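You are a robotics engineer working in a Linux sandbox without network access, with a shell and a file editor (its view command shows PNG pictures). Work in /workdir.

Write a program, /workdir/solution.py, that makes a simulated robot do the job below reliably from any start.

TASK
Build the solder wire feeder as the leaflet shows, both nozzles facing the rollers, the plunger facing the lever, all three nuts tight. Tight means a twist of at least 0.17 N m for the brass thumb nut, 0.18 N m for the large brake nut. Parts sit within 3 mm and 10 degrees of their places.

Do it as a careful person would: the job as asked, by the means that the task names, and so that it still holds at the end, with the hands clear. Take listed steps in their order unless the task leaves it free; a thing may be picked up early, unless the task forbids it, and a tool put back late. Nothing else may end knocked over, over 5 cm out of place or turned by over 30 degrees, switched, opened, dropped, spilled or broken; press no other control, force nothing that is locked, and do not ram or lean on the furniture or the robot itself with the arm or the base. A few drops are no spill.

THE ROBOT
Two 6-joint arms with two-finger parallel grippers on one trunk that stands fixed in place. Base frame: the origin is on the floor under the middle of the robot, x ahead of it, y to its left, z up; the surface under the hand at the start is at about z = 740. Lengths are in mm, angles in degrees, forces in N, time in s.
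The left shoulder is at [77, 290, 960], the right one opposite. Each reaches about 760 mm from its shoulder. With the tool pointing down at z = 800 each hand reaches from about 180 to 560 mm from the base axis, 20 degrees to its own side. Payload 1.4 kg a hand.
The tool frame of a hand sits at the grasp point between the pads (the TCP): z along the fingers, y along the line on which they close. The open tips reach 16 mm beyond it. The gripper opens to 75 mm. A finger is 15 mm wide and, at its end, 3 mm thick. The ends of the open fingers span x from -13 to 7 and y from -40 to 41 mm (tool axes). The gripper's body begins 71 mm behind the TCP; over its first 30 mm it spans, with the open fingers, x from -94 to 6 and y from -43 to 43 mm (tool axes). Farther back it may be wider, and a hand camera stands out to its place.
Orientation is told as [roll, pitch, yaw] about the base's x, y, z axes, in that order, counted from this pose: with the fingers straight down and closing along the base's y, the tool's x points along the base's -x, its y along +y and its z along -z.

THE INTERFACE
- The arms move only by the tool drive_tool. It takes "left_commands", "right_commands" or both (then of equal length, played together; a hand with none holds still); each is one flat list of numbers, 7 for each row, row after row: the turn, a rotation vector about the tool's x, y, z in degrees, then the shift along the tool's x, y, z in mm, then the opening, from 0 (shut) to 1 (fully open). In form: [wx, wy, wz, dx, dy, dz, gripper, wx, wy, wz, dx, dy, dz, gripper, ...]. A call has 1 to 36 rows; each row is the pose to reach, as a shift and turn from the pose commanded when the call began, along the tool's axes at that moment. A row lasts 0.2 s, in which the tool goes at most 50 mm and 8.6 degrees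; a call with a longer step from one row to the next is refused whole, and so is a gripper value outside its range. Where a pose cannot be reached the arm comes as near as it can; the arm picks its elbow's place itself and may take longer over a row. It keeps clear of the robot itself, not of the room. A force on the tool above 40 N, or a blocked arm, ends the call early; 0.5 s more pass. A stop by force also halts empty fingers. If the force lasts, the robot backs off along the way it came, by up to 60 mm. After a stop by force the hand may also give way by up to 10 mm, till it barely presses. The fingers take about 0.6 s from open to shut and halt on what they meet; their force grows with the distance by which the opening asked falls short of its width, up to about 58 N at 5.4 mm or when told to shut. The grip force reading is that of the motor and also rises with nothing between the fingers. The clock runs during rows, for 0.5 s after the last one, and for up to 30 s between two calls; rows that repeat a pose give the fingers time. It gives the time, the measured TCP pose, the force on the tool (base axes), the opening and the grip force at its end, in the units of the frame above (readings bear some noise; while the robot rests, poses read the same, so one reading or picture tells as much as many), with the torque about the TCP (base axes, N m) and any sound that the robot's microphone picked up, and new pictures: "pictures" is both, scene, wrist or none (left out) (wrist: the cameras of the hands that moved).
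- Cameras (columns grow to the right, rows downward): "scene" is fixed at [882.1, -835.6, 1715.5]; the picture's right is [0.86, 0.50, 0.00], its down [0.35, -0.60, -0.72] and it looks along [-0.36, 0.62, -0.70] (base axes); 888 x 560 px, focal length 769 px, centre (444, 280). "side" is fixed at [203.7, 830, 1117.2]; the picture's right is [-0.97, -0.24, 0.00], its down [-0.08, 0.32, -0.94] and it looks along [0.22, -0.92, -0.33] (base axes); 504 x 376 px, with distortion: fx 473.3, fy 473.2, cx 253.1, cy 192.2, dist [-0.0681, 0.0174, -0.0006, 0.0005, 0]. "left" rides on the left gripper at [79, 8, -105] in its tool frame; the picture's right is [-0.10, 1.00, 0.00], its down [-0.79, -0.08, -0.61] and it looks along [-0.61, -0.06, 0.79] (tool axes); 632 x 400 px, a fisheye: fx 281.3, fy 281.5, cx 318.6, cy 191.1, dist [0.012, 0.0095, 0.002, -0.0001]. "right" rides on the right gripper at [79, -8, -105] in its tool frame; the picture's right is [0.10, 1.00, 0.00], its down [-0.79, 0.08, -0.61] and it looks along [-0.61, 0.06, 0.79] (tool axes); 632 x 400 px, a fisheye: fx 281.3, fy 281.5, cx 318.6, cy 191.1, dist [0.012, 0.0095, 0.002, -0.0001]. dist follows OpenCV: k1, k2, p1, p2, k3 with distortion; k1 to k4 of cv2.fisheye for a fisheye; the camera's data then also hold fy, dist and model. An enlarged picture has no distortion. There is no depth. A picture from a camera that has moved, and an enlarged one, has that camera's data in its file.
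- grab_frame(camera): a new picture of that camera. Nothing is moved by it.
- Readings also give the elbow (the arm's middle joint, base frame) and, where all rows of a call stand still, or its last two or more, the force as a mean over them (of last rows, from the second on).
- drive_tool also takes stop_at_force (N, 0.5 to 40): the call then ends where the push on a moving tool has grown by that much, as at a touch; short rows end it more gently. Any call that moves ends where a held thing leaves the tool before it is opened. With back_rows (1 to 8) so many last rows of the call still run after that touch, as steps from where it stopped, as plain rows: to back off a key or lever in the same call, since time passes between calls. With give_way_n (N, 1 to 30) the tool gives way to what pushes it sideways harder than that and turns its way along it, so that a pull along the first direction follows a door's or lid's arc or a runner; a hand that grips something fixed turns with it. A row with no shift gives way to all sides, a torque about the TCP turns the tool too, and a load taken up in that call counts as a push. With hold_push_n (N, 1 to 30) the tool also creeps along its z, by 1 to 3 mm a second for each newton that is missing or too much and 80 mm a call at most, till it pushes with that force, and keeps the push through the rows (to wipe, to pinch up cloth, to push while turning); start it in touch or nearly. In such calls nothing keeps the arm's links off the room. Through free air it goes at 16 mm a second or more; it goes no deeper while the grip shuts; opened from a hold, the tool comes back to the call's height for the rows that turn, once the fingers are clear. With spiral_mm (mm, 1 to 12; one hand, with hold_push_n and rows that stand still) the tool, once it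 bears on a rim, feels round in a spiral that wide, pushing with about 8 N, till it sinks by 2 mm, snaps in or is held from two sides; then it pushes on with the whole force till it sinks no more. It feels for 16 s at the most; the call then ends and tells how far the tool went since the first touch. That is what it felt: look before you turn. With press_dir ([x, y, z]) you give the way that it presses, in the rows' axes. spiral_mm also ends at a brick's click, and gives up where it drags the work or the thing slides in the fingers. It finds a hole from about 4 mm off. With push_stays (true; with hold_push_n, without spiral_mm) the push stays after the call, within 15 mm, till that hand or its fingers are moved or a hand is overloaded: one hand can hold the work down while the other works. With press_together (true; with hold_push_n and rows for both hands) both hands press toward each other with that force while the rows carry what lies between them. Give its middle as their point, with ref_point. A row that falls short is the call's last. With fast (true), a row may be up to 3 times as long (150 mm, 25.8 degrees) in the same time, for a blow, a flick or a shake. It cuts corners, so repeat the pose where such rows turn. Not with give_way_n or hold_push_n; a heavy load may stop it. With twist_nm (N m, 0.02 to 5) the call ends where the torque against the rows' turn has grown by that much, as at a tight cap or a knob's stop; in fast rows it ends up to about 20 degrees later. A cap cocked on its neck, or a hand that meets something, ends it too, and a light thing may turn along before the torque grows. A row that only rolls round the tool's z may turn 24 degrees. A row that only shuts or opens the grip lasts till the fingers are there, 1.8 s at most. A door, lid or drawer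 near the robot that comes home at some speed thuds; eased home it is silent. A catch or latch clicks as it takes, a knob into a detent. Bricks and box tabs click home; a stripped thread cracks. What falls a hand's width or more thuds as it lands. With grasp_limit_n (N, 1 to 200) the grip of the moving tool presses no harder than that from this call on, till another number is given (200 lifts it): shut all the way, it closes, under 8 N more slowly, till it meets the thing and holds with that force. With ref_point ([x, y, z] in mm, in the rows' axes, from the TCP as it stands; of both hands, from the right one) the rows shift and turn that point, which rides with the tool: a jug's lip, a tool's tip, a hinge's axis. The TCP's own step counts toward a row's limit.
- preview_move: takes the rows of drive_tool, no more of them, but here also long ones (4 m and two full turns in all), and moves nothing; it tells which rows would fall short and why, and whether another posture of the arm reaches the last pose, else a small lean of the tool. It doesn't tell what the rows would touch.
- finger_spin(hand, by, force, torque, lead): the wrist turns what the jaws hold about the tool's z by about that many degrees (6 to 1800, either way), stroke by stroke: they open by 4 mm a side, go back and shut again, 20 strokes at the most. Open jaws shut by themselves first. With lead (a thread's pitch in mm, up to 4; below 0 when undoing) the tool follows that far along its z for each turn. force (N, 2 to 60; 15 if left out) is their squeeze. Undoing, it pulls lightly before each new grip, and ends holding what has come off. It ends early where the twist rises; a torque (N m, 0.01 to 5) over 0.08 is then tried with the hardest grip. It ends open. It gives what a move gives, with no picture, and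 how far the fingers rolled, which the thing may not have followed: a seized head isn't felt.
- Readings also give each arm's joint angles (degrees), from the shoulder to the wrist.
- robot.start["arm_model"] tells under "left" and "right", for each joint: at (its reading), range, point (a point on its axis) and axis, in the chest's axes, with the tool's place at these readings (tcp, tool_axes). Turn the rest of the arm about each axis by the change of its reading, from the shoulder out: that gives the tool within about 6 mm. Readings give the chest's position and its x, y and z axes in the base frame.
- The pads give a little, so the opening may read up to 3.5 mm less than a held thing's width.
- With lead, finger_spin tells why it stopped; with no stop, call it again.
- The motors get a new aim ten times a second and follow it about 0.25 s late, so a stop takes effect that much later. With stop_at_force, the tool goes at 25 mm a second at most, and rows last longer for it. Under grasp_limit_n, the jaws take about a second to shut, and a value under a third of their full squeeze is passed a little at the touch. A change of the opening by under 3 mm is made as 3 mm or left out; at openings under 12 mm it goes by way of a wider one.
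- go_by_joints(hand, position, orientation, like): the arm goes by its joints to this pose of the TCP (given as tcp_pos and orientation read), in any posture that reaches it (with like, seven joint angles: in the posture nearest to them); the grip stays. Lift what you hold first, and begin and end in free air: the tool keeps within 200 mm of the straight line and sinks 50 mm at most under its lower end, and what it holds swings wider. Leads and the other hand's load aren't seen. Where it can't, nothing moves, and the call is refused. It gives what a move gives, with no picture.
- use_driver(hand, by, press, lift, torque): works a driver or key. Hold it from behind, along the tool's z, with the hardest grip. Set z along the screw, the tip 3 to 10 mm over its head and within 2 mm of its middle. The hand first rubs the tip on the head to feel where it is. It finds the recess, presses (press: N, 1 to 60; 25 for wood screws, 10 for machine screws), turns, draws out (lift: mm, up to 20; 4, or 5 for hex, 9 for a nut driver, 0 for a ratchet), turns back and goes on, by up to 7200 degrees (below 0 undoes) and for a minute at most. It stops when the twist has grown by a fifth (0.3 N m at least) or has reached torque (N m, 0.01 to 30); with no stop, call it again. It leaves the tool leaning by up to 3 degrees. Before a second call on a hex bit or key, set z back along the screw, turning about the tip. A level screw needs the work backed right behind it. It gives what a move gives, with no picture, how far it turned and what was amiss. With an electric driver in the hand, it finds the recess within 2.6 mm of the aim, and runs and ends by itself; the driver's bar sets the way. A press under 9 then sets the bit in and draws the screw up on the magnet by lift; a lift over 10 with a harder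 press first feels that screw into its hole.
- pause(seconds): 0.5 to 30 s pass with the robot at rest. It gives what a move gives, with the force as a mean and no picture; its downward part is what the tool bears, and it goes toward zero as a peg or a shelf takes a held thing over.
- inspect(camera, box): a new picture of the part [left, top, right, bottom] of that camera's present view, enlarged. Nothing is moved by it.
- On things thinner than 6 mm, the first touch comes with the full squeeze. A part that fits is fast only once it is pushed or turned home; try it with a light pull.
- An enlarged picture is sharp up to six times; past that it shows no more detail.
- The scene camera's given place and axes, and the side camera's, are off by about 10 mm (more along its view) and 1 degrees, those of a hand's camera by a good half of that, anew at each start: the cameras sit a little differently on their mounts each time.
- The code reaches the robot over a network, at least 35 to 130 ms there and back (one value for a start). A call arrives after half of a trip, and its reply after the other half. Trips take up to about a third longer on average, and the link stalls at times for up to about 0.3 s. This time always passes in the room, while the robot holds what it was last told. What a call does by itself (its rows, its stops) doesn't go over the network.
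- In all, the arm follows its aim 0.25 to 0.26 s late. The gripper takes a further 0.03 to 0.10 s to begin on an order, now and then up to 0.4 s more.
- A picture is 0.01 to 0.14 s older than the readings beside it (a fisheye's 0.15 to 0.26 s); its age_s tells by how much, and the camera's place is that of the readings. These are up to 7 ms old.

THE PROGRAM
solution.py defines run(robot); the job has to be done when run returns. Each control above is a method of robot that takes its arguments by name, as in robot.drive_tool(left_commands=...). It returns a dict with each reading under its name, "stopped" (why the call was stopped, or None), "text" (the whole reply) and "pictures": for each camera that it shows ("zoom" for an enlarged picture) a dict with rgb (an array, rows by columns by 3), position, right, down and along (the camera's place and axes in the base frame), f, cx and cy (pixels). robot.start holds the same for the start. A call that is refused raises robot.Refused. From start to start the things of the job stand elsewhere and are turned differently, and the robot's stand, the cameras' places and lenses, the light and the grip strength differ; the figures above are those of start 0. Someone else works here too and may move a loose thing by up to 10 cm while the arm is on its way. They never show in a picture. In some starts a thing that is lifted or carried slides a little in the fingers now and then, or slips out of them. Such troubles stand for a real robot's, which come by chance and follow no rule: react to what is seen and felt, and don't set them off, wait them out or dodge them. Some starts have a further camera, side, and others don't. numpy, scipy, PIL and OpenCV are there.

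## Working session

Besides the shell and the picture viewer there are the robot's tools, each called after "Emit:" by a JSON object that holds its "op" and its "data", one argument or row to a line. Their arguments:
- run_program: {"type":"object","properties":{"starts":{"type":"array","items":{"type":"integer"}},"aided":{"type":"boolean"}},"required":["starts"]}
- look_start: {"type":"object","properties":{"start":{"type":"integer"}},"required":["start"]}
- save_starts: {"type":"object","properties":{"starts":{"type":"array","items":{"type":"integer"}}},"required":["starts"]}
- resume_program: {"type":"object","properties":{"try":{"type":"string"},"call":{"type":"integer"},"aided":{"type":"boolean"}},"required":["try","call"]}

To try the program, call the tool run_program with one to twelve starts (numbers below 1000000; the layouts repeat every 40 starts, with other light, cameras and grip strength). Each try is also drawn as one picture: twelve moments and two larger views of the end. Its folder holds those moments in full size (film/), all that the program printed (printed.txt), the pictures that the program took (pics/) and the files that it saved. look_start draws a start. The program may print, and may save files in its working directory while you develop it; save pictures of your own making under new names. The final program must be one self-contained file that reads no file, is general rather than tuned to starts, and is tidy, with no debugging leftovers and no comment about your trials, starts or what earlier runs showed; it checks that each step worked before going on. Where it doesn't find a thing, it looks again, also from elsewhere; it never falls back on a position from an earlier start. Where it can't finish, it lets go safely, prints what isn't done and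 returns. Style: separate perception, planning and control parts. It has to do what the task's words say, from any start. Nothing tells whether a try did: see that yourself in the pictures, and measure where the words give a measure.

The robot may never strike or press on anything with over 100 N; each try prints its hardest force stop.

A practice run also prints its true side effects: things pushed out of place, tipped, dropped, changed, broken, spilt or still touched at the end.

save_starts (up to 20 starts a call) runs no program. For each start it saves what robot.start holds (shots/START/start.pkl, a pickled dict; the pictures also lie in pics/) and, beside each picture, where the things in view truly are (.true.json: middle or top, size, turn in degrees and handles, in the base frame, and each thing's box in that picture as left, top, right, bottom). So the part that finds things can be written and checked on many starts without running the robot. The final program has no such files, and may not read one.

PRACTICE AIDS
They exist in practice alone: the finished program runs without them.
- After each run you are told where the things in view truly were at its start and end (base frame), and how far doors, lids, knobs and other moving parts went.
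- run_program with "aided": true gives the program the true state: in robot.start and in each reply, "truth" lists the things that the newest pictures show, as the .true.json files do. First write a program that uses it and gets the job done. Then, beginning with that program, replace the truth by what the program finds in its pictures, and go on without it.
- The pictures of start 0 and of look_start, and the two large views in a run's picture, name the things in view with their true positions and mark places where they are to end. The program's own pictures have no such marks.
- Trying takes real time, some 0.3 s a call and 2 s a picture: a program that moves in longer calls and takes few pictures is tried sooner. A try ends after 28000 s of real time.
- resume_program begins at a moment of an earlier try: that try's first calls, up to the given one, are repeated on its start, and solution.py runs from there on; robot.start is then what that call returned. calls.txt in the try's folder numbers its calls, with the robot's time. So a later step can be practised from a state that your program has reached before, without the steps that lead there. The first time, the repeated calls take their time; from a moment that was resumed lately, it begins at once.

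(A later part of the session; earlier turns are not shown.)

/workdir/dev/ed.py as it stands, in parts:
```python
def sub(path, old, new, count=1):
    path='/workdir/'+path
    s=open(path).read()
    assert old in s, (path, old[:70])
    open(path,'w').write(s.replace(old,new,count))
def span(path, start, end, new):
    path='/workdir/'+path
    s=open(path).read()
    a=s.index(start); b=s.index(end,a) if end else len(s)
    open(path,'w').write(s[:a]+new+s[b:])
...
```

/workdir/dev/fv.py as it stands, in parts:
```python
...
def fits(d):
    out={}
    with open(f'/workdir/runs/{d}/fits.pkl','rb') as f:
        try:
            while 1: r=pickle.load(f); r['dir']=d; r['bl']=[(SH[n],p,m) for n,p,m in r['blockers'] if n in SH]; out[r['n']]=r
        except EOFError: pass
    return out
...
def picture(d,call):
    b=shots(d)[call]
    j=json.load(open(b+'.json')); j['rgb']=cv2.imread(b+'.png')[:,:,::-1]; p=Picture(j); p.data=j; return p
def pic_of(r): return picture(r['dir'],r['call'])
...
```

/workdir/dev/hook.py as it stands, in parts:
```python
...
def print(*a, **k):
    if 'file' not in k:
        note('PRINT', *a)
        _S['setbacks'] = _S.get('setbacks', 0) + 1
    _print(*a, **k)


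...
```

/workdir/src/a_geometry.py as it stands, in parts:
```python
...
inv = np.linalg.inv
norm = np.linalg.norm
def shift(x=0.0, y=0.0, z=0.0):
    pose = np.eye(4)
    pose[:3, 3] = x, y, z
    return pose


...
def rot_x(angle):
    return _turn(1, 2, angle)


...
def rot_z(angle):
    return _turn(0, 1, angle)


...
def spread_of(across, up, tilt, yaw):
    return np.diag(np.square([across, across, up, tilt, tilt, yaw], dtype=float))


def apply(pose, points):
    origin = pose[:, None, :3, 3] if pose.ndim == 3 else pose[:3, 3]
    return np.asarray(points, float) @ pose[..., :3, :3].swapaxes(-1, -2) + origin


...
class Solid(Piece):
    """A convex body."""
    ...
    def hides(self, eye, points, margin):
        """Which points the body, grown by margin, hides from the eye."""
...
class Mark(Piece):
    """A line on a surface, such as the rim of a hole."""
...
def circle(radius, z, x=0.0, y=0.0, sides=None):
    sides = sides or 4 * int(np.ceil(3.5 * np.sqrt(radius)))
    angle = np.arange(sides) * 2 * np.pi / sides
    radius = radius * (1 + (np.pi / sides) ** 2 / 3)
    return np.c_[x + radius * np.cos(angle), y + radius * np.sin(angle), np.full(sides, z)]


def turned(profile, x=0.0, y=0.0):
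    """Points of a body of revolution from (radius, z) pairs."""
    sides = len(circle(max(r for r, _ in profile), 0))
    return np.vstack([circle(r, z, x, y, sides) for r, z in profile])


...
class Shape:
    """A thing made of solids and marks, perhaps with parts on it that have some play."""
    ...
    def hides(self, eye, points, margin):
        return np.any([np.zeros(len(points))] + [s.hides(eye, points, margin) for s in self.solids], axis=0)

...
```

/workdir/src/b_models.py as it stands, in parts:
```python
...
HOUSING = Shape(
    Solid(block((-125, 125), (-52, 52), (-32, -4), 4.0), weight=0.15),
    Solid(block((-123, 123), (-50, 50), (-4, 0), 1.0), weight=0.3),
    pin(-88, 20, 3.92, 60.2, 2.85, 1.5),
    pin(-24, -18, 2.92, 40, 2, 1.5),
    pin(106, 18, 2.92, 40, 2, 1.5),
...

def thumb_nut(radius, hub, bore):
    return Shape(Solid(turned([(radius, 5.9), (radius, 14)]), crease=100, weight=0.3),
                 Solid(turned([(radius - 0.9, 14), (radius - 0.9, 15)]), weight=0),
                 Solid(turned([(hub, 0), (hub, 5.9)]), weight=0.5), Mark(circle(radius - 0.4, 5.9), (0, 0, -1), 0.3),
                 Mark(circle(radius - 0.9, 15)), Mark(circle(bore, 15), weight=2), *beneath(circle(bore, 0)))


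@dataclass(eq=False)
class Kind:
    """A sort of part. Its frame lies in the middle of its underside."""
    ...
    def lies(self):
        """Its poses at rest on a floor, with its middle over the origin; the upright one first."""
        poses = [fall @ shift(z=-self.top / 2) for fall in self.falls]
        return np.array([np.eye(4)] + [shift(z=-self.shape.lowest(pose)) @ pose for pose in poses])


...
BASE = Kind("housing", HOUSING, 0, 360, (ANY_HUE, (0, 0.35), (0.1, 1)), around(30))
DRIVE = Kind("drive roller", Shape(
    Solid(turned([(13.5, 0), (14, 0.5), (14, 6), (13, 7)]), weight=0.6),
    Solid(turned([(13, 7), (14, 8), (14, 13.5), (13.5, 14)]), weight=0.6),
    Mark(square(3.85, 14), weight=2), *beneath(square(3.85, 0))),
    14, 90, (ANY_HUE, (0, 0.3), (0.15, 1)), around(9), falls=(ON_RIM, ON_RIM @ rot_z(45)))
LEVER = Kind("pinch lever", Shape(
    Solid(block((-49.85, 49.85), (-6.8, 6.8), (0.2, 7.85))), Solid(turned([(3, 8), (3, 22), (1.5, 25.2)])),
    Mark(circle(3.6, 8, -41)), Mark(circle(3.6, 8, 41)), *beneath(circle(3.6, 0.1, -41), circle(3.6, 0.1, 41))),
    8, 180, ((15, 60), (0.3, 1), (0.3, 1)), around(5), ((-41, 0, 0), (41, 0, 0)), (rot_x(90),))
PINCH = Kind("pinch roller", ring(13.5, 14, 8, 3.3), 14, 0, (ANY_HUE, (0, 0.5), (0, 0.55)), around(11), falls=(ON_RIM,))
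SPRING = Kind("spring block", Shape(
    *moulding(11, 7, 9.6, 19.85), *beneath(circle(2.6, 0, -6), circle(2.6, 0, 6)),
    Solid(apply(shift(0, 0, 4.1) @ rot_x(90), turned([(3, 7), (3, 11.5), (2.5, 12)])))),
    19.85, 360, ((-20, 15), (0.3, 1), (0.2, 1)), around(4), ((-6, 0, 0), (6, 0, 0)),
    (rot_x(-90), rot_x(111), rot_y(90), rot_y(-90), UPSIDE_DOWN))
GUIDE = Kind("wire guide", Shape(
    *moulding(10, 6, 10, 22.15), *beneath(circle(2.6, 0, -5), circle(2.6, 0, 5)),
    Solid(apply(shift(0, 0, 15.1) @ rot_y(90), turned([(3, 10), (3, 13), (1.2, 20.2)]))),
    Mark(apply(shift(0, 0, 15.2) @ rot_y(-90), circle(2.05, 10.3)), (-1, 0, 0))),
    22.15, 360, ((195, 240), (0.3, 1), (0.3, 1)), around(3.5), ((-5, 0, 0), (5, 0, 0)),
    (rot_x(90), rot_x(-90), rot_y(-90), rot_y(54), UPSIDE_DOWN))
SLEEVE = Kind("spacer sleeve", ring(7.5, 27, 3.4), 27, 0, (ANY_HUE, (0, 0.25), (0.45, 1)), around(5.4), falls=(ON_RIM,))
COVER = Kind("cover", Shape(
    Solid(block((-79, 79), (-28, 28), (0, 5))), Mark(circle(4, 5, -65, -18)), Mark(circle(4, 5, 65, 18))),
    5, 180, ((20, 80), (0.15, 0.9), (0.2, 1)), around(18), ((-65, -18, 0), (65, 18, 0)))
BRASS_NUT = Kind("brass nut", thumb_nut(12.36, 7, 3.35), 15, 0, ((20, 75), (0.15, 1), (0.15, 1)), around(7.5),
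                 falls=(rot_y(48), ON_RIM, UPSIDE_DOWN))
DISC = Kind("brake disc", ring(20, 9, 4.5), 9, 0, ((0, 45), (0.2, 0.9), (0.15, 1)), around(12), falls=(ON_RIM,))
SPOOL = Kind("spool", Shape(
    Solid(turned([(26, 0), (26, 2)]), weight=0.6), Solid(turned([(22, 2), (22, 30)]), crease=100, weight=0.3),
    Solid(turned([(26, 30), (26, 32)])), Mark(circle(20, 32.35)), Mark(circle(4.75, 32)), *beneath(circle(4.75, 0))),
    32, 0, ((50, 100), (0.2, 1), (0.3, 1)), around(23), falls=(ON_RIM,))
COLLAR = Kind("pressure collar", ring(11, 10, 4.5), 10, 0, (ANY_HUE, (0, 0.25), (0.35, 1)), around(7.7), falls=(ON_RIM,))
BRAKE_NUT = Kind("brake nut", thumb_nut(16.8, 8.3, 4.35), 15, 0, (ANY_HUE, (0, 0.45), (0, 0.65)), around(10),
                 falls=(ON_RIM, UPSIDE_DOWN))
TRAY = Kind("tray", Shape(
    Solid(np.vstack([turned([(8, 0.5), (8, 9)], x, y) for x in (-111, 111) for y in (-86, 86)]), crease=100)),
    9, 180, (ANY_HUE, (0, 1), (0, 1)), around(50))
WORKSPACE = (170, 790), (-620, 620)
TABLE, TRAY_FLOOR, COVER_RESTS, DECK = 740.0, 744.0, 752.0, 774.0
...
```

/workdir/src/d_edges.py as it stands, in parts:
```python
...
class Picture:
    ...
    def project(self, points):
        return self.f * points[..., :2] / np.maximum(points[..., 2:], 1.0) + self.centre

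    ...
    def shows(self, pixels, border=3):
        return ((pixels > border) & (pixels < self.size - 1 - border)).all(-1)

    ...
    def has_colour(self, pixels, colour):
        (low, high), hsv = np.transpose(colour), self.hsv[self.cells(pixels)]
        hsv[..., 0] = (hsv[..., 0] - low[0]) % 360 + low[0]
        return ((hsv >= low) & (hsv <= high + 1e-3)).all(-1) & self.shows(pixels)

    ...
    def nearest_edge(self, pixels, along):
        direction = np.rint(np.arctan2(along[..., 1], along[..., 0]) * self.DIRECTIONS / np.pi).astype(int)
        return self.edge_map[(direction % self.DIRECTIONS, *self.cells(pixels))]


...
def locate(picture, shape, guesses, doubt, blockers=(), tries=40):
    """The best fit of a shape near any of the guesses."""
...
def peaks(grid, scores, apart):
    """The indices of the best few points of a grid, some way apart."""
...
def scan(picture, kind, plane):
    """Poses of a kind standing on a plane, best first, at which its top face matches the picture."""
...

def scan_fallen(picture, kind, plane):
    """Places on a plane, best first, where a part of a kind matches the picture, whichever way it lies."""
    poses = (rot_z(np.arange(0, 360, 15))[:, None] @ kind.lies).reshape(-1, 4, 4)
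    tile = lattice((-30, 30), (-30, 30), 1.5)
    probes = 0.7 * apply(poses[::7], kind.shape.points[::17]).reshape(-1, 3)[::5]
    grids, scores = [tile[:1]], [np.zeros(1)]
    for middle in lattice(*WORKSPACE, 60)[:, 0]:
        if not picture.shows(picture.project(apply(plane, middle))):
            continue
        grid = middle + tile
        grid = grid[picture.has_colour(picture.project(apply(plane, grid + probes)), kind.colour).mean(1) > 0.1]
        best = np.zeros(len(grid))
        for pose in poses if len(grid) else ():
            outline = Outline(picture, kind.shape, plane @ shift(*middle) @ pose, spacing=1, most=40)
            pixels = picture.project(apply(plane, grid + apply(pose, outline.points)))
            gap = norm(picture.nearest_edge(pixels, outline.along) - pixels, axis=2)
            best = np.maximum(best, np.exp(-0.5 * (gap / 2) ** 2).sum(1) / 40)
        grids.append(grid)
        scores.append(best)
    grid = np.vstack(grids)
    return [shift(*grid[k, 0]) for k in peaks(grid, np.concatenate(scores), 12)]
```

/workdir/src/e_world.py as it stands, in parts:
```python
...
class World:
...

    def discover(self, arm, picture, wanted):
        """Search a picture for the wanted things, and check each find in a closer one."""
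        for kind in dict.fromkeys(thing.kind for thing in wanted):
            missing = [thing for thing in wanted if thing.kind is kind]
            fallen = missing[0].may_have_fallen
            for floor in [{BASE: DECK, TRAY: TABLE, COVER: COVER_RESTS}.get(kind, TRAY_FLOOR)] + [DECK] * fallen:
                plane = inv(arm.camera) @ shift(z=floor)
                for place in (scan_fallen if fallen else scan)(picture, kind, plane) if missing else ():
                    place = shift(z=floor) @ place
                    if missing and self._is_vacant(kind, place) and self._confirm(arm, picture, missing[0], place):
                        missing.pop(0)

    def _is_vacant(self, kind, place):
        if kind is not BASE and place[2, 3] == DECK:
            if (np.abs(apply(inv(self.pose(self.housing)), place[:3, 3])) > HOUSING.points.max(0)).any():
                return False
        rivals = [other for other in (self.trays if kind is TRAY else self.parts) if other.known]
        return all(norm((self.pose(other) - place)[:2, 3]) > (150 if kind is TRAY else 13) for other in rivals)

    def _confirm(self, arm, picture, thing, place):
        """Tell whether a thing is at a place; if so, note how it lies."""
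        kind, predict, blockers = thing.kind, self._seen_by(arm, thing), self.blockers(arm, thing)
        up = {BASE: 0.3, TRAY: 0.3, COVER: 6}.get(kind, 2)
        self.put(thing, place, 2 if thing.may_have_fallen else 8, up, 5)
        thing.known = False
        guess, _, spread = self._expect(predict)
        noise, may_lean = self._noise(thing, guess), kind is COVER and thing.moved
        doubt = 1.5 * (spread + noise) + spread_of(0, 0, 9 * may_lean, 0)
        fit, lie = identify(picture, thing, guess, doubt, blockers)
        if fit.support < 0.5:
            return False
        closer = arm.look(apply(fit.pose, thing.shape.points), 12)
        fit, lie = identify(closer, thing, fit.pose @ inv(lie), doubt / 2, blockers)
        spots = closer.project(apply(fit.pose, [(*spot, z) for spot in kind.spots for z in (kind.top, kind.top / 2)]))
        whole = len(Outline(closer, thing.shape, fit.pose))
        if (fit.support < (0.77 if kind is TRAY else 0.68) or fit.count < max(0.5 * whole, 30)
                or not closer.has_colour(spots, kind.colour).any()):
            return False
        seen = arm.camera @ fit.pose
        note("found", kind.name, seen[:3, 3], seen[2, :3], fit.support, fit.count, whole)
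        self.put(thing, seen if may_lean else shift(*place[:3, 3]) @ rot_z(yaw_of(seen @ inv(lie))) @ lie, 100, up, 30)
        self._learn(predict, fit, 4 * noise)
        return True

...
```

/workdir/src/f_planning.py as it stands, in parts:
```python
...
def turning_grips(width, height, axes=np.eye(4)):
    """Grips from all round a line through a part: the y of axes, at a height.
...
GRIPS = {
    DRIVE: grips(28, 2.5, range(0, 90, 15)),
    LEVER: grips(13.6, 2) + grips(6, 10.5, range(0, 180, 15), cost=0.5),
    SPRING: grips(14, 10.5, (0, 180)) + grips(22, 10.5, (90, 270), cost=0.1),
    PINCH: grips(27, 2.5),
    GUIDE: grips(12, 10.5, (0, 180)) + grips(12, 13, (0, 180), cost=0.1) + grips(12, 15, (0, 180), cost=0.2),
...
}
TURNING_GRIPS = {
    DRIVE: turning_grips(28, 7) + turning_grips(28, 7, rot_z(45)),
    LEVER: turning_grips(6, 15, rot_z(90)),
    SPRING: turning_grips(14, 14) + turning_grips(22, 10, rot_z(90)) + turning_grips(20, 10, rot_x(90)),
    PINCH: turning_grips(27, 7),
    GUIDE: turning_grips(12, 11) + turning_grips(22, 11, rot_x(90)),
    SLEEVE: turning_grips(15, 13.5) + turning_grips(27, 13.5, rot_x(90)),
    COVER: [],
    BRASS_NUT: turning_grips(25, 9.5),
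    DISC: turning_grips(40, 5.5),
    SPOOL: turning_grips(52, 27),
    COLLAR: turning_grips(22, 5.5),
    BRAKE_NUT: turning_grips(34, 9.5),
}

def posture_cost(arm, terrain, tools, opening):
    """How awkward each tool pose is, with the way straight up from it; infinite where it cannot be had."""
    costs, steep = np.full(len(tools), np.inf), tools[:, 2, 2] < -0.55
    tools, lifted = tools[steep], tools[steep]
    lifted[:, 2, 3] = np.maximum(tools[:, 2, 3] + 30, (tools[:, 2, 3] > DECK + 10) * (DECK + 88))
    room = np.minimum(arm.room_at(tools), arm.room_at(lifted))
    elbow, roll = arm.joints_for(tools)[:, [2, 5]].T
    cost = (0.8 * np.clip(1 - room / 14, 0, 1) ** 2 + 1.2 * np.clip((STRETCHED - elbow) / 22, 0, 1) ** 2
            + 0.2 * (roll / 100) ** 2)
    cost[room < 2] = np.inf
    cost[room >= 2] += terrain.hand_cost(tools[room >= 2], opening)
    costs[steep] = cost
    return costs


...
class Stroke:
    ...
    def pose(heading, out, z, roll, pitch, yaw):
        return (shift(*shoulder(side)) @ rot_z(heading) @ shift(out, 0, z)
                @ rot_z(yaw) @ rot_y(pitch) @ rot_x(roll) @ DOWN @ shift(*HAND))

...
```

```bash
cd /workdir; cat dev/fv.py dev/ed.py; sed -n '/^class Solid/,$p' src/a_geometry.py
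```

```text
from common import *
import json
SH={k:v.shape for k,v in globals().items() if isinstance(v,Kind)}; SH.update({'F+':FINGERS[1],'F-':FINGERS[-1],'PALM':PALM})
SH['BEAM']=BEAM
for _k in range(1,16): SH[f'BASE{_k}']=SH[f'BASE{_k-1}' if _k>1 else 'BASE'].joined(LEAFLET[_k-1].kind.shape,LEAFLET[_k-1].seat)
def fits(d):
    out={}
    with open(f'/workdir/runs/{d}/fits.pkl','rb') as f:
        try:
            while 1: r=pickle.load(f); r['dir']=d; r['bl']=[(SH[n],p,m) for n,p,m in r['blockers'] if n in SH]; out[r['n']]=r
        except EOFError: pass
    return out
@cache
def shots(d):
    files=sorted(glob.glob(f'/workdir/runs/{d}/pics/*_zoom.png'),key=lambda f:int(os.path.basename(f).split('_')[0]))
    calls=[int(l.split()[0]) for l in open(f'/workdir/runs/{d}/calls.txt') if 'inspect' in l]
    return {c:f[:-4] for c,f in zip(calls[::-1],files[::-1])}
def picture(d,call):
    b=shots(d)[call]
    j=json.load(open(b+'.json')); j['rgb']=cv2.imread(b+'.png')[:,:,::-1]; p=Picture(j); p.data=j; return p
def pic_of(r): return picture(r['dir'],r['call'])
def save(ims,cols=3,scale=1):
    ims=[cv2.resize(np.ascontiguousarray(i[::-1,::-1]),(int(632*scale),)*2,interpolation=cv2.INTER_AREA) for i in ims]
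    while len(ims)%cols: ims.append(0*ims[0])
    cv2.imwrite('/workdir/dev/m.png',np.vstack([np.hstack(ims[i:i+cols]) for i in range(0,len(ims),cols)]))
if __name__=='__main__':
    ims=[]
    for a in sys.argv[3:]:
        if '_' in a: d=a; F=fits(d); continue
        if a[0]=='c': ims.append(picture(d,int(a[1:])).rgb[:,:,::-1]); continue
        r=F[int(a)]; ims.append(draw(pic_of(r),[(SH[r['name']],r['pose'])],1,r['bl']))
    save(ims,int(sys.argv[1]),float(sys.argv[2]))
def sub(path, old, new, count=1):
    path='/workdir/'+path
    s=open(path).read()
    assert old in s, (path, old[:70])
    open(path,'w').write(s.replace(old,new,count))
def span(path, start, end, new):
    path='/workdir/'+path
    s=open(path).read()
    a=s.index(start); b=s.index(end,a) if end else len(s)
    open(path,'w').write(s[:a]+new+s[b:])
A,B,C,D,E,F,G,H=['src/'+n+'.py' for n in 'a_geometry b_models c_kinematics d_edges e_world f_planning g_arm h_skills'.split()]
K='dev/hook.py'
class Solid(Piece):
    """A convex body."""

    def __init__(self, points, crease=35.0, weight=1.0):
        hull = ConvexHull(np.asarray(points, float))
        self.points = hull.points[hull.vertices]
        self.planes = hull.equations[np.unique(hull.equations.round(4), axis=0, return_index=True)[1]]
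        self.centre = (self.points.min(0) + self.points.max(0)) / 2
        self.radius = norm(self.points - self.centre, axis=1).max()
        face, corner = np.nonzero(hull.neighbors > np.arange(len(hull.neighbors))[:, None])
        first, second = hull.equations[face, :3], hull.equations[hull.neighbors[face, corner], :3]
        bend = (first * second).sum(1)
        start = hull.points[hull.simplices[face, (corner + 1) % 3]]
        span = hull.points[hull.simplices[face, (corner + 2) % 3]] - start
        length = norm(span, axis=1)
        count = np.where(bend < 0.99999, np.ceil(length / 0.8), 0).astype(int) * (weight > 0)
        edge = np.repeat(np.arange(len(count)), count)
        along = (np.arange(len(edge)) - (np.cumsum(count) - count)[edge] + 0.5) / count[edge]
        self.samples = np.c_[start[edge] + along[:, None] * span[edge], span[edge] / count[edge, None],
                             first[edge], second[edge], bend[edge] < np.cos(np.radians(crease)),
                             np.full(len(edge), weight)]

    def placed(self, pose, part):
        solid = super().placed(pose, part)
        solid.points, solid.centre, solid.planes = apply(pose, self.points), apply(pose, self.centre), self.planes @ inv(pose)
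        return solid

    def hides(self, eye, points, margin):
        """Which points the body, grown by margin, hides from the eye."""
        rays = points - eye
        nearest = np.clip(rays @ (self.centre - eye) / (rays * rays).sum(1), 0, 1)
        hidden = norm(eye + nearest[:, None] * rays - self.centre, axis=1) < self.radius + abs(margin)
        height = self.planes[:, :3] @ eye + self.planes[:, 3] - margin
        rate = rays[hidden] @ self.planes[:, :3].T + 1e-12
        crossing = -height / rate
        enter = np.where(rate < 0, crossing, 0).max(1)
        hidden[hidden] = enter < np.where(rate > 0, np.minimum(crossing, 1), 1).min(1)
        return hidden


class Mark(Piece):
    """A line on a surface, such as the rim of a hole."""

    def __init__(self, corners, normal=(0, 0, 1), weight=1.0, closed=True):
        corners, rows = np.array([*corners, *corners[:closed]], float), []
        for a, b in zip(corners, corners[1:]):
            count = int(np.ceil(norm(b - a) / 0.8))
            rows += [np.r_[a + (b - a) * (k + 0.5) / count, (b - a) / count, normal, normal, 1, weight]
                     for k in range(count)]
        self.samples = np.array(rows)


def circle(radius, z, x=0.0, y=0.0, sides=None):
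    sides = sides or 4 * int(np.ceil(3.5 * np.sqrt(radius)))
    angle = np.arange(sides) * 2 * np.pi / sides
    radius = radius * (1 + (np.pi / sides) ** 2 / 3)
    return np.c_[x + radius * np.cos(angle), y + radius * np.sin(angle), np.full(sides, z)]


def turned(profile, x=0.0, y=0.0):
    """Points of a body of revolution from (radius, z) pairs."""
    sides = len(circle(max(r for r, _ in profile), 0))
    return np.vstack([circle(r, z, x, y, sides) for r, z in profile])


def block(xs, ys, zs, rounding=0.0):
    """Points of a box, its edges rounded."""
    corners = np.array(list(itertools.product(*[(a + rounding, b - rounding) for a, b in (xs, ys, zs)])))
    if not rounding:
        return corners
    ball = np.vstack([circle(np.cos(a), np.sin(a), sides=16) for a in np.radians(np.arange(-90, 91, 22.5))])
    return (corners[:, None] + rounding * ball.round(6)).reshape(-1, 3)


class Shape:
    """A thing made of solids and marks, perhaps with parts on it that have some play."""

    def __init__(self, *pieces, seats=()):
        self.pieces, self.seats = pieces, np.reshape(seats, (-1, 3))
        self.solids = [p for p in pieces if isinstance(p, Solid)]
        self.samples = np.vstack([p.samples for p in pieces])
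        self.part = np.repeat([p.part for p in pieces], [len(p.samples) for p in pieces])
        self.points = np.vstack([s.points for s in self.solids] or [self.samples[:, :3]])

    def hides(self, eye, points, margin):
        return np.any([np.zeros(len(points))] + [s.hides(eye, points, margin) for s in self.solids], axis=0)

    def lowest(self, pose):
        return apply(pose, self.points)[:, 2].min()

    def joined(self, other, seat):
        """This shape with one more part on it."""
        added = [piece.placed(seat, len(self.seats)) for piece in other.pieces]
        return Shape(*self.pieces, *added, seats=[*self.seats, seat[:3, 3]])

    def facing(self, eye):
        """Indices of the samples on outlines and on creases turned toward the eye."""
        sight = eye - self.samples[:, :3]
        sight /= norm(sight, axis=1)[:, None]
        first, second = (sight * self.samples[:, 6:9]).sum(1), (sight * self.samples[:, 9:12]).sum(1)
        crease = (self.samples[:, 12] > 0) & (np.minimum(first, second) > 0.12)
        return np.flatnonzero((first * second < 0) | crease)
```

```bash
cd /workdir/dev; python3 fv.py 4 0.62 026_start167 260 263 026_start176 284 026_start181 310
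```

```text
(no output)
```

View /workdir/dev/m.png

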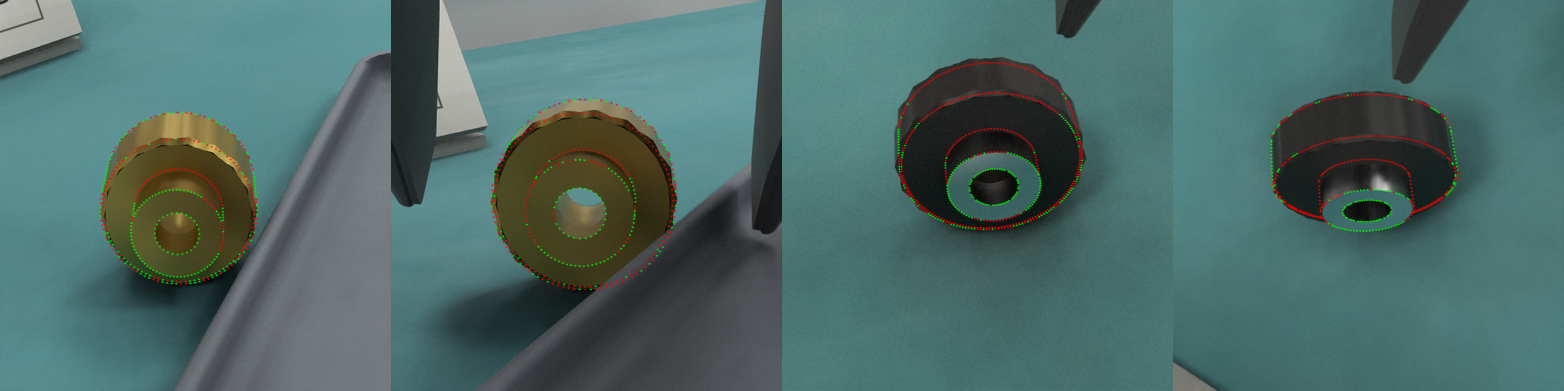

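```bash
cd /workdir/dev; cat > a14.py <<'E'
from fv import *
def nut(radius,hub,bore,lo=5.9,step=5.0,w=1.0,inset=0.9):
    P=[Solid(turned([(radius, lo), (radius, 14)]), crease=100, weight=0.3),
                 Solid(turned([(radius - 0.9, step), (radius - 0.9, 15)]), weight=0),
                 Solid(turned([(hub, 0), (hub, 10)]), weight=0.5),
                 Mark(circle(radius - 0.9, 15)), Mark(circle(bore, 15), weight=2), Mark(circle(bore, 0),(0,0,-1),2)]
    if w: P.append(Mark(circle(radius-inset,step),(0,0,-1),w))
    return Shape(*P)
cases=[('026_start167',260),('026_start167',263),('026_start176',284),('026_start181',310)]
R=[]
for d,n in cases:
    r=fits(d)[n]; R.append((r,pic_of(r)))
for hub,lo,step,w in [(0,5.9,5,0),(0,5.9,5,.3),(-.3,5.9,5,0),(-.3,5.9,5,.3),(-.3,6,6,0),(0,5,5,0),(-.3,5,5,0)]:
    out=[]
    for r,p in R:
        sh=nut(12.36,7,3.35,lo,step,w) if r['name']=='BRASS_NUT' else nut(16.8,8.3+hub,4.35,lo,step,w)
        f=locate(p,sh,[r['pose']],spread_of(2,2,3,3),r['bl'],60)
        out.append(f"{f.support:.2f}/{f.count}/{norm(f.pose[:3,3])-norm(r['guesses'][0][:3,3]):.0f}")
    print(hub,lo,step,w,out)
E
python3 a14.py; sed -n '/^class Outline/,/^def scan(/p' ../src/d_edges.py
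```

```text
0 5.9 5 0 ['0.88/198/4', '0.77/154/1', '0.82/232/2', '0.81/172/1']
0 5.9 5 0.3 ['0.91/294/4', '0.80/244/1', '0.67/279/-3', '0.75/232/0']
-0.3 5.9 5 0 ['0.88/198/4', '0.77/154/1', '0.88/262/-3', '0.89/198/0']
-0.3 5.9 5 0.3 ['0.91/294/4', '0.80/244/1', '0.85/387/-4', '0.87/291/0']
-0.3 6 6 0 ['0.90/203/4', '0.76/149/1', '0.87/256/-3', '0.85/197/0']
0 5 5 0 ['0.83/173/4', '0.76/147/1', '0.75/191/-2', '0.77/171/1']
-0.3 5 5 0 ['0.83/173/4', '0.76/147/1', '0.84/241/-3', '0.82/188/0']
class Outline:
    """The edge samples of a shape that one picture shows, a few pixels apart."""

    STEP = 0.5

    def __init__(self, picture, shape, pose, blockers=(), spacing=4.0, most=900):
        self.picture = picture
        eye = inv(pose)[:3, 3]
        index = shape.facing(eye)
        pixels = picture.project(apply(pose, shape.samples[index, :3]))
        ahead = picture.project(apply(pose, shape.samples[index, :3] + shape.samples[index, 3:6])) - pixels
        length = norm(ahead, axis=1) * picture.shows(pixels)
        keep = np.flatnonzero(np.diff(np.cumsum(length) // max(spacing, length.sum() / most), prepend=0) > 0)
        keep = keep[~shape.hides(eye, shape.samples[index[keep], :3], -0.06)]
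        for other, other_pose, margin in blockers:
            into = inv(other_pose) @ pose
            keep = keep[~other.hides(apply(into, eye), apply(into, shape.samples[index[keep], :3]), margin)]
        self.index = index[keep]
        self.points = shape.samples[self.index, :3]
        self.weight = shape.samples[self.index, 13]
        self.pixels = pixels[keep]
        self.along = ahead[keep] / length[keep, None]
        self.normal = self.along[:, ::-1] * (1, -1)
        self.play = self._play(shape, self.slopes(pose))

    def _play(self, shape, slopes):
        """Pixels that each sample moves when a part shifts or turns on its pins by its usual play."""
        moves = [0.45 * np.c_[slopes[:, :2], slopes[:, 5] + slopes[:, :2] @ np.radians((y, -x))]
                 * (shape.part[self.index, None] == part) for part, (x, y, _) in enumerate(shape.seats)]
        return np.hstack([slopes[:, :0]] + moves)

    def __len__(self):
        return len(self.index)

    def contrast(self, reach):
        """Offsets along the normals, and how clear an edge of the right direction lies at each."""
        offsets = np.arange(-np.ceil(reach) - 1.5, np.ceil(reach) + 1.6, self.STEP)
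        line = self.pixels[:, None] + offsets[:, None] * self.normal[:, None]
        before, middle, after = (self.picture.colours(line + k * self.along[:, None]) for k in (-1.5, 0, 1.5))
        mean = (before + middle + after) / 3
        across = norm(mean[:, 2:] - mean[:, :-2], axis=2)
        lengthwise = norm(after - before, axis=2)[:, 1:-1] / 3
        return offsets[1:-1], np.maximum(across - lengthwise, 0)

    def match(self, spread, moved=0.0):
        """Find the likeliest edge near each sample, given their spread and how far they have moved, in pixels."""
        self.pixels = self.pixels + np.reshape(moved, (-1, 1)) * self.normal
        offsets, contrast = self.contrast(2.5 * spread)
        low, mid, high = contrast[:, :-2], contrast[:, 1:-1], contrast[:, 2:]
        offsets = offsets[1:-1]
        wide = cv2.dilate(contrast, np.ones((1, 11), np.uint8))[:, 1:-1]
        peak = (mid > low) & (mid >= high) & (mid > 2.0) & (mid > 0.45 * wide)
        peak &= np.abs(offsets) <= 2.5 * spread
        score = peak * mid / (mid + 15) * np.exp(-0.5 * (offsets / spread) ** 2)
        best = score.argmax(1)
        low, mid, high, found = (a[np.arange(len(best)), best] for a in (low, mid, high, peak))
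        fraction = 0.5 * (low - high) / np.minimum(low - 2 * mid + high, -1e-6)
        self.edge = self.pixels + (found * (offsets[best] + self.STEP * fraction))[:, None] * self.normal
        self.trust = found * mid ** 2 / (mid ** 2 + 30)

    def misfit(self, pose):
        return ((self.edge - self.picture.project(apply(pose, self.points))) * self.normal).sum(1)

    def slopes(self, pose):
        """Pixels that each sample moves along its normal for a twist in the shape's frame."""
        p = apply(pose, self.points)
        inward = -(self.normal * p[..., :2]).sum(-1, keepdims=True) / p[..., 2:]
        pull = np.concatenate([self.normal + 0 * inward, inward], -1) * self.picture.f / p[..., 2:] @ pose[..., :3, :3]
        return np.concatenate([pull, np.radians(np.cross(self.points, pull))], -1)


@dataclass
class Fit:
    pose: np.ndarray
    support: float = 0.0                # share of the expected edges that were found
    count: int = 0
    evidence: float = 0.0               # edges found, less those missed
    information: np.ndarray = None      # what the pictures alone tell about a twist from the pose,
    pull: np.ndarray = None             # as a quadratic and a linear term


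def fit_edges(picture, shape, guess, doubt, blockers, pose):
    """Refine a pose that is nearly right. doubt is the guess's spread, as a covariance."""
    stiffness, scale = inv(doubt), picture.f / norm(pose[:3, 3])
    tolerance, shifts = np.hypot(1.0, 0.13 * scale), np.zeros(shape.seats.size)
    for reach in (0.4, 0.24, 0, 0):
        outline = Outline(picture, shape, pose, blockers, most=900 + 100 * len(shape.seats))
        if len(outline) < 4:
            return Fit(pose)
        spread, play = np.hypot(reach * scale, 1.2 * tolerance), outline.play
        outline.match(spread, play @ shifts)
        for width in (1.0, 0.6, 0.4, 0.35, 0.35):
            misfit, slopes = outline.misfit(pose), outline.slopes(pose)
            left = misfit - play @ shifts
            weight = outline.trust * outline.weight / (1 + (left / (width * spread)) ** 2) ** 1.5 / (0.5 + 0.4 * spread) ** 2
            absorb = np.linalg.solve(play.T * weight @ play + np.eye(len(shifts)), play.T * weight)
            weighted = (slopes - play @ (absorb @ slopes)).T * weight
            information, pull = weighted @ slopes, weighted @ misfit
            change = np.linalg.solve(information + stiffness, pull - stiffness @ to_twist(inv(guess) @ pose))
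            pose, shifts = pose @ from_twist(change), absorb @ (misfit - slopes @ change)
    agrees = (np.abs(left) < tolerance) & (outline.trust > 0.2)
    return Fit(pose, np.average(agrees, weights=outline.weight), agrees.sum(), outline.weight @ (2 * agrees - 1),
               information, pull - information @ change)


def snap(picture, shape, guess, doubt, blockers, tries):
    """Draw many poses around a guess onto the nearest edges. Gives their scores and the poses."""
    outline = Outline(picture, shape, guess, blockers, 2.0, 80 + 12 * len(shape.solids))
    if len(outline) < 12:
        return np.zeros(1), guess[None]
    twists = np.random.default_rng(0).multivariate_normal(np.zeros(6), doubt, tries, method="cholesky")
    twists[0] = 0
    poses, stiffness = guess @ from_twist(twists), inv(doubt)
    fine = 1.0 + 0.2 * picture.f / norm(guess[:3, 3])
    coarse = max(0.04 * norm(np.ptp(outline.pixels, axis=0)), 2 * fine)
    for width in np.geomspace(coarse, fine, 9):
        pixels = picture.project(apply(poses, outline.points))
        gap = picture.nearest_edge(pixels, outline.along) - pixels
        weight = outline.weight / (1 + (gap * gap).sum(-1) / width ** 2) ** 2 / width ** 2
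        slopes = outline.slopes(poses)
        weighted = (slopes * weight[..., None]).swapaxes(1, 2)
        pull = weighted @ (gap * outline.normal).sum(-1, keepdims=True) - stiffness @ twists[..., None]
        poses = poses @ from_twist(np.linalg.solve(weighted @ slopes + stiffness, pull)[..., 0])
        twists = to_twist(inv(guess) @ poses)
    pixels = picture.project(apply(poses, outline.points))
    gap = picture.nearest_edge(pixels, outline.along) - pixels
    scores = np.exp(-0.5 * (gap * gap).sum(-1) / fine ** 2) @ outline.weight / (outline.weight.sum() + 3)
    return scores - 0.002 * (twists @ stiffness * twists).sum(1), poses


def locate(picture, shape, guesses, doubt, blockers=(), tries=40):
    """The best fit of a shape near any of the guesses."""
    found = [(score, pose, guess) for guess in guesses
             for score, pose in zip(*snap(picture, shape, guess, doubt, blockers, tries))]
    found.sort(key=lambda item: -item[0])
    fits, starts = [], []
    for score, pose, guess in found:
        if len(fits) == 3 or score < found[0][0] - 0.15:
            break
        if all(norm(pose[:3, 3] - p[:3, 3]) > 1 or norm(pose[:3, :3] - p[:3, :3]) > 0.3 for p in starts):
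            starts.append(pose)
            fits.append(fit_edges(picture, shape, guess, doubt, blockers, pose))
    return max(fits, key=lambda fit: fit.evidence)


def right_way_round(picture, kind, fit, blockers, margin):
    """A block's fit, turned round if its nozzle or plunger shows on the other side by a margin of edge points."""
    if kind not in (SPRING, GUIDE):
        return fit
    ahead, back = (fit_edges(picture, kind.shape, pose, spread_of(0.4, 0.4, 1, 1), blockers, pose)
                   for pose in fit.pose @ rot_z(np.array([0, 180])))
    note("    faces back", back.evidence - ahead.evidence)
    return back if back.evidence > ahead.evidence + margin else fit


def lattice(xs, ys, step):
    return np.stack(np.meshgrid(np.arange(*xs, step), np.arange(*ys, step), 0.0), -1).reshape(-1, 1, 3)


def peaks(grid, scores, apart):
    """The indices of the best few points of a grid, some way apart."""
    found = []
    while len(found) < 8 and scores.max() > 0.35:
        found.append(scores.argmax())
        scores[norm(grid[:, 0] - grid[found[-1]], axis=1) < apart] = 0
    return found


def scan(picture, kind, plane):
```

```bash
cd /workdir/dev; cat > /tmp/e1.py <<'E'
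from ed import *
span(B,'def thumb_nut(','@dataclass','''def thumb_nut(radius, hub, bore):
    face = radius - 0.9
    return Shape(Solid(turned([(radius, 5.9), (radius, 14)]), crease=100, weight=0.3),
                 Solid(turned([(face, 5), (face, 15)]), weight=0), Solid(turned([(hub, 0), (hub, 10)]), weight=0.5),
                 Mark(circle(face, 15)), Mark(circle(bore, 15), weight=2),
                 Mark(circle(face, 5), (0, 0, -1), 0.3), Mark(circle(bore, 0), (0, 0, -1), 2))


''')
sub(B,'thumb_nut(16.8, 8.3, 4.35)','thumb_nut(16.8, 8, 4.35)')
sub(D,'''        for other, other_pose, margin in blockers:
            into = inv(other_pose) @ pose
            keep = keep[~other.hides(apply(into, eye), apply(into, shape.samples[index[keep], :3]), margin)]
''','''        keep = keep[in_sight(apply(pose, shape.samples[index[keep], :3]), blockers)]
''')
sub(D,'class Outline:','''def in_sight(points, blockers):
    """Indices of the points of the camera's frame that no blocker hides. A blocker is a shape, its pose and a margin."""
    keep = np.arange(len(points))
    for shape, pose, margin in blockers:
        keep = keep[~shape.hides(inv(pose)[:3, 3], apply(inv(pose), points[keep]), margin)]
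    return keep


class Outline:''')
span(D,'def scan_fallen(',None,'''def scan_fallen(picture, kind, plane, tiles, blockers):
    """Places on some tiles of a plane, best first, where a part of a kind matches the picture, whichever way it lies."""
    poses = (rot_z(np.arange(0, 360, 15))[:, None] @ kind.lies).reshape(-1, 4, 4)
    tile = lattice((-TILE / 2, TILE / 2), (-TILE / 2, TILE / 2), 1.5)
    probes = 0.7 * apply(poses[::7], kind.shape.points[::17]).reshape(-1, 3)[::5]
    grids, scores = [tile[:1]], [np.zeros(1)]
    for middle in tiles:
        if norm(apply(plane, middle)) > 480 or not picture.shows(picture.project(apply(plane, middle))):
            continue
        grid = middle + tile
        grid = grid[picture.has_colour(picture.project(apply(plane, grid + probes)), kind.colour).mean(1) > 0.1]
        grid = grid[in_sight(apply(plane, grid[:, 0] + (0, 0, 6)), blockers)]
        best = np.zeros(len(grid))
        for pose in poses if len(grid) else ():
            outline = Outline(picture, kind.shape, plane @ shift(*middle) @ pose, spacing=1, most=40)
            pixels = picture.project(apply(plane, grid + apply(pose, outline.points)))
            gap = norm(picture.nearest_edge(pixels, outline.along) - pixels, axis=2)
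            best = np.maximum(best, np.exp(-0.5 * (gap / 2) ** 2).sum(1) / 40)
        grids.append(grid)
        scores.append(best)
    grid = np.vstack(grids)
    return [shift(*grid[k, 0]) for k in peaks(grid, np.concatenate(scores), 12)]
''')
sub(D,'def lattice(','''TILE = 60       # within a square of this size a part looks much the same from the camera


def lattice(''')
span(E,'    def discover(','    def _confirm(','''    def discover(self, arm, picture, wanted):
        """Search a picture for the wanted things, and check each find in a closer one."""
        for kind, fallen in dict.fromkeys((thing.kind, thing.may_have_fallen) for thing in wanted):
            missing = [thing for thing in wanted if (thing.kind, thing.may_have_fallen) == (kind, fallen)]
            for place in self._candidates(arm, picture, missing[0]):
                if self._is_vacant(kind, place) and self._confirm(arm, picture, missing[-1], place):
                    missing.pop()
                if not missing:
                    break

    def _candidates(self, arm, picture, thing):
        """Places where the picture may show a thing. One that may have fallen is looked for on the deck, too."""
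        kind, view = thing.kind, inv(arm.camera)
        floor = shift(z={BASE: DECK, TRAY: TABLE, COVER: COVER_RESTS}.get(kind, TRAY_FLOOR))
        if not thing.may_have_fallen:
            yield from (floor @ place for place in scan(picture, kind, view @ floor))
            return
        tiles, blockers, deck = lattice(*WORKSPACE, TILE)[:, 0], self.blockers(arm, thing), shift(z=DECK)
        yield from (floor @ place for place in scan_fallen(picture, kind, view @ floor, tiles, blockers))
        places = scan_fallen(picture, kind, view @ deck, tiles[self._over_housing(tiles, 0.7 * TILE)], blockers)
        yield from (deck @ place for place in places if self._over_housing(place[:3, 3]))

    def _over_housing(self, points, margin=0.0):
        return (np.abs(apply(inv(self.pose(self.housing)), points)) < HOUSING.points.max(0) + margin)[..., :2].all(-1)

    def _is_vacant(self, kind, place):
        rivals = [other for other in (self.trays if kind is TRAY else self.parts) if other.known]
        return all(norm((self.pose(other) - place)[:2, 3]) > (150 if kind is TRAY else 13) for other in rivals)

''')
sub(E,'''fit.count < max(0.5 * whole, 30)''','''fit.count < max(0.5 * whole, 55 if thing.moved else 30)''')
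span(F,'TURNING_GRIPS = {','def posture_cost','''TURNING_GRIPS = {
    DRIVE: turning_grips(28, 7) + turning_grips(28, 7, rot_z(45)) + turning_grips(14, 7, rot_x(90)),
    LEVER: turning_grips(6, 15, rot_z(90)),
    SPRING: turning_grips(14, 14) + turning_grips(22, 10, rot_z(90)) + turning_grips(20, 10, rot_x(90)),
    GUIDE: turning_grips(12, 11) + turning_grips(22, 11, rot_x(90)),
    COVER: [],
    **{kind: turning_grips(GRIPS[kind][0].width, height) + turning_grips(kind.top, kind.top / 2, rot_x(90))[::16]
       for kind, height in ((PINCH, 7), (SLEEVE, 13.5), (BRASS_NUT, 9.5), (DISC, 5.5), (SPOOL, 27), (COLLAR, 5.5),
                            (BRAKE_NUT, 9.5))},
}


''')
E
python3 /tmp/e1.py 2>&1 || PYTHONPATH=. python3 /tmp/e1.py; cat x4.py; cat ../src/a_geometry.py | sed -n 1,110p
```

```text
Traceback (most recent call last):
  File "/tmp/e1.py", line 1, in <module>
    from ed import *
ModuleNotFoundError: No module named 'ed'
def knock(f, thing, rng, goal):
    w, kind = f.world, thing.kind
    for _ in range(2):
        ter, turns, pose = Terrain(w, thing), likenesses(kind), w.pose(thing)
        if pose[2, :3] @ goal[2, :3] > 0.98 or (not kind.symmetry and abs(pose[2, 2] - goal[2, 2]) < 0.1):
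            break
        places = resting_places(w, ter, kind, True)
        places = places[rng.permutation(len(places))[:300]]
        best = (1e9,)
        for arm, g in itertools.product(w.arms, TURNING_GRIPS[kind] + GRIPS[kind]):
            S = ter.raised(kind.shape, pose) @ turns
            c0 = posture_cost(arm, ter, S @ g.tool, g.width + 7)
            if not np.isfinite(c0.min()):
                continue
            P = (places[:, None] @ turns).reshape(-1, 4, 4)
            off = np.repeat(norm(places[:, 2, :3] - goal[2, :3], axis=1), len(turns))
            c1 = posture_cost(arm, ter, P @ g.lean @ g.tool, g.width + 7) + 10 * off + 3 * (np.abs(np.abs(P[:, 2, 2]) - 0.5) < 0.3) * (off > 0.1) * 5
            if c0.min() + c1.min() < best[0]:
                best = (c0.min() + c1.min(), Leg(arm, g, S[c0.argmin()], P[c1.argmin()], g.width + 14, False, 0))
        if len(best) < 2:
            break
        leg = best[1]
        note('KNOCK', kind.name, leg.end[2, :3], leg)
        try:
            f.pick(leg, thing)
            f.set_down(leg.arm, leg.end, leg.grip.lean)
        except Setback as s:
            note('knock failed', s)
            f.recover(leg)
            break
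    thing.lose()


def experiment(robot):
    f = Fitter(robot)
    f.survey()
    rng = np.random.default_rng(int(abs(robot.start['left_tcp_pos'][0] * 1000 + robot.start['right_tcp_pos'][2] * 10)))
    chosen = rng.choice([0, 1, 2, 2, 3, 4, 5, 6, 7, 9, 10, 13, 14], 4, replace=False)
    for k, step in enumerate(LEAFLET[:max(chosen) + 1]):
        if k in chosen:
            thing = next(p for p in f.world.parts if p.kind is step.kind and p.seat is None)
            knock(f, thing, rng, step.kind.lies[rng.integers(1, len(step.kind.lies))])
        f.fit(step)
import copy
import itertools
from collections import Counter
from dataclasses import dataclass
from functools import cache, cached_property

import cv2
import numpy as np
from scipy.spatial import ConvexHull
from scipy.spatial.transform import Rotation

# =============================================================================
# Geometry: poses are 4x4 matrices, lengths in mm, angles in degrees
# =============================================================================

inv = np.linalg.inv
norm = np.linalg.norm


def shift(x=0.0, y=0.0, z=0.0):
    pose = np.eye(4)
    pose[:3, 3] = x, y, z
    return pose


def _turn(i, j, angle):
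    pose = np.tile(np.eye(4), np.shape(angle) + (1, 1))
    c, s = np.cos(np.radians(angle)), np.sin(np.radians(angle))
    pose[..., i, i], pose[..., i, j], pose[..., j, i], pose[..., j, j] = c, -s, s, c
    return pose


def rot_x(angle):
    return _turn(1, 2, angle)


def rot_y(angle):
    return _turn(2, 0, angle)


def rot_z(angle):
    return _turn(0, 1, angle)


def make_pose(axes, origin):
    pose = shift(*origin)
    u, _, v = np.linalg.svd(np.asarray(axes, float)[:3, :3])
    pose[:3, :3] = u @ v
    return pose


def from_twist(twist):
    """Pose from a shift and a rotation vector, or many poses from as many rows."""
    twist = np.asarray(twist, float)
    pose = np.tile(np.eye(4), twist.shape[:-1] + (1, 1))
    pose[..., :3, 3] = twist[..., :3]
    pose[..., :3, :3] = Rotation.from_rotvec(twist[..., 3:], degrees=True).as_matrix()
    return pose


def to_twist(pose):
    return np.concatenate([pose[..., :3, 3], Rotation.from_matrix(pose[..., :3, :3]).as_rotvec(degrees=True)], -1)


def carried(covariance, pose):
    """The covariance of a twist, told in the frame of a pose that rides along with it."""
    back = inv(pose)
    adjoint = np.kron(np.eye(2), back[:3, :3])
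    adjoint[:3, 3:] = np.radians(np.cross(back[:3, 3], back[:3, :3].T).T)
    return adjoint @ covariance @ adjoint.T


def spread_of(across, up, tilt, yaw):
    return np.diag(np.square([across, across, up, tilt, tilt, yaw], dtype=float))


def apply(pose, points):
    origin = pose[:, None, :3, 3] if pose.ndim == 3 else pose[:3, 3]
    return np.asarray(points, float) @ pose[..., :3, :3].swapaxes(-1, -2) + origin


def between(start, goal, pace, turn_pace=None):
    """Poses along a straight line, at most so many mm and degrees apart."""
    turn, way = to_twist(inv(start) @ goal)[3:], goal[:3, 3] - start[:3, 3]
    count = int(max(norm(way) / pace, norm(turn) / (turn_pace or min(pace / 2, 6)))) + 1
    return [shift(*way * k / count) @ start @ from_twist(np.r_[0, 0, 0, turn * k / count]) for k in range(1, count + 1)]


def nearest_on(line, pose):
    """That pose on a line through several which is nearest to another."""
    poses = np.array([p for a, b in zip(line, line[1:]) for p in [a] + between(a, b, 0.5)])
    return poses[norm(to_twist(inv(pose) @ poses), axis=1).argmin()]


def yaw_of(pose):
    return np.degrees(np.arctan2(pose[1, 0] - pose[0, 1], pose[0, 0] + pose[1, 1]))


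def tilt_of(pose):
    return np.degrees(np.arccos(np.clip(pose[2, 2], -1, 1)))


def levelled(pose, model=np.eye(4)):
    """A pose with its tilt replaced by that of a model."""
    return shift(*pose[:3, 3]) @ rot_z(yaw_of(pose @ inv(model))) @ make_pose(model, (0, 0, 0))


def wrap(angle, period=360.0):
    return (angle + period / 2) % period - period / 2
```

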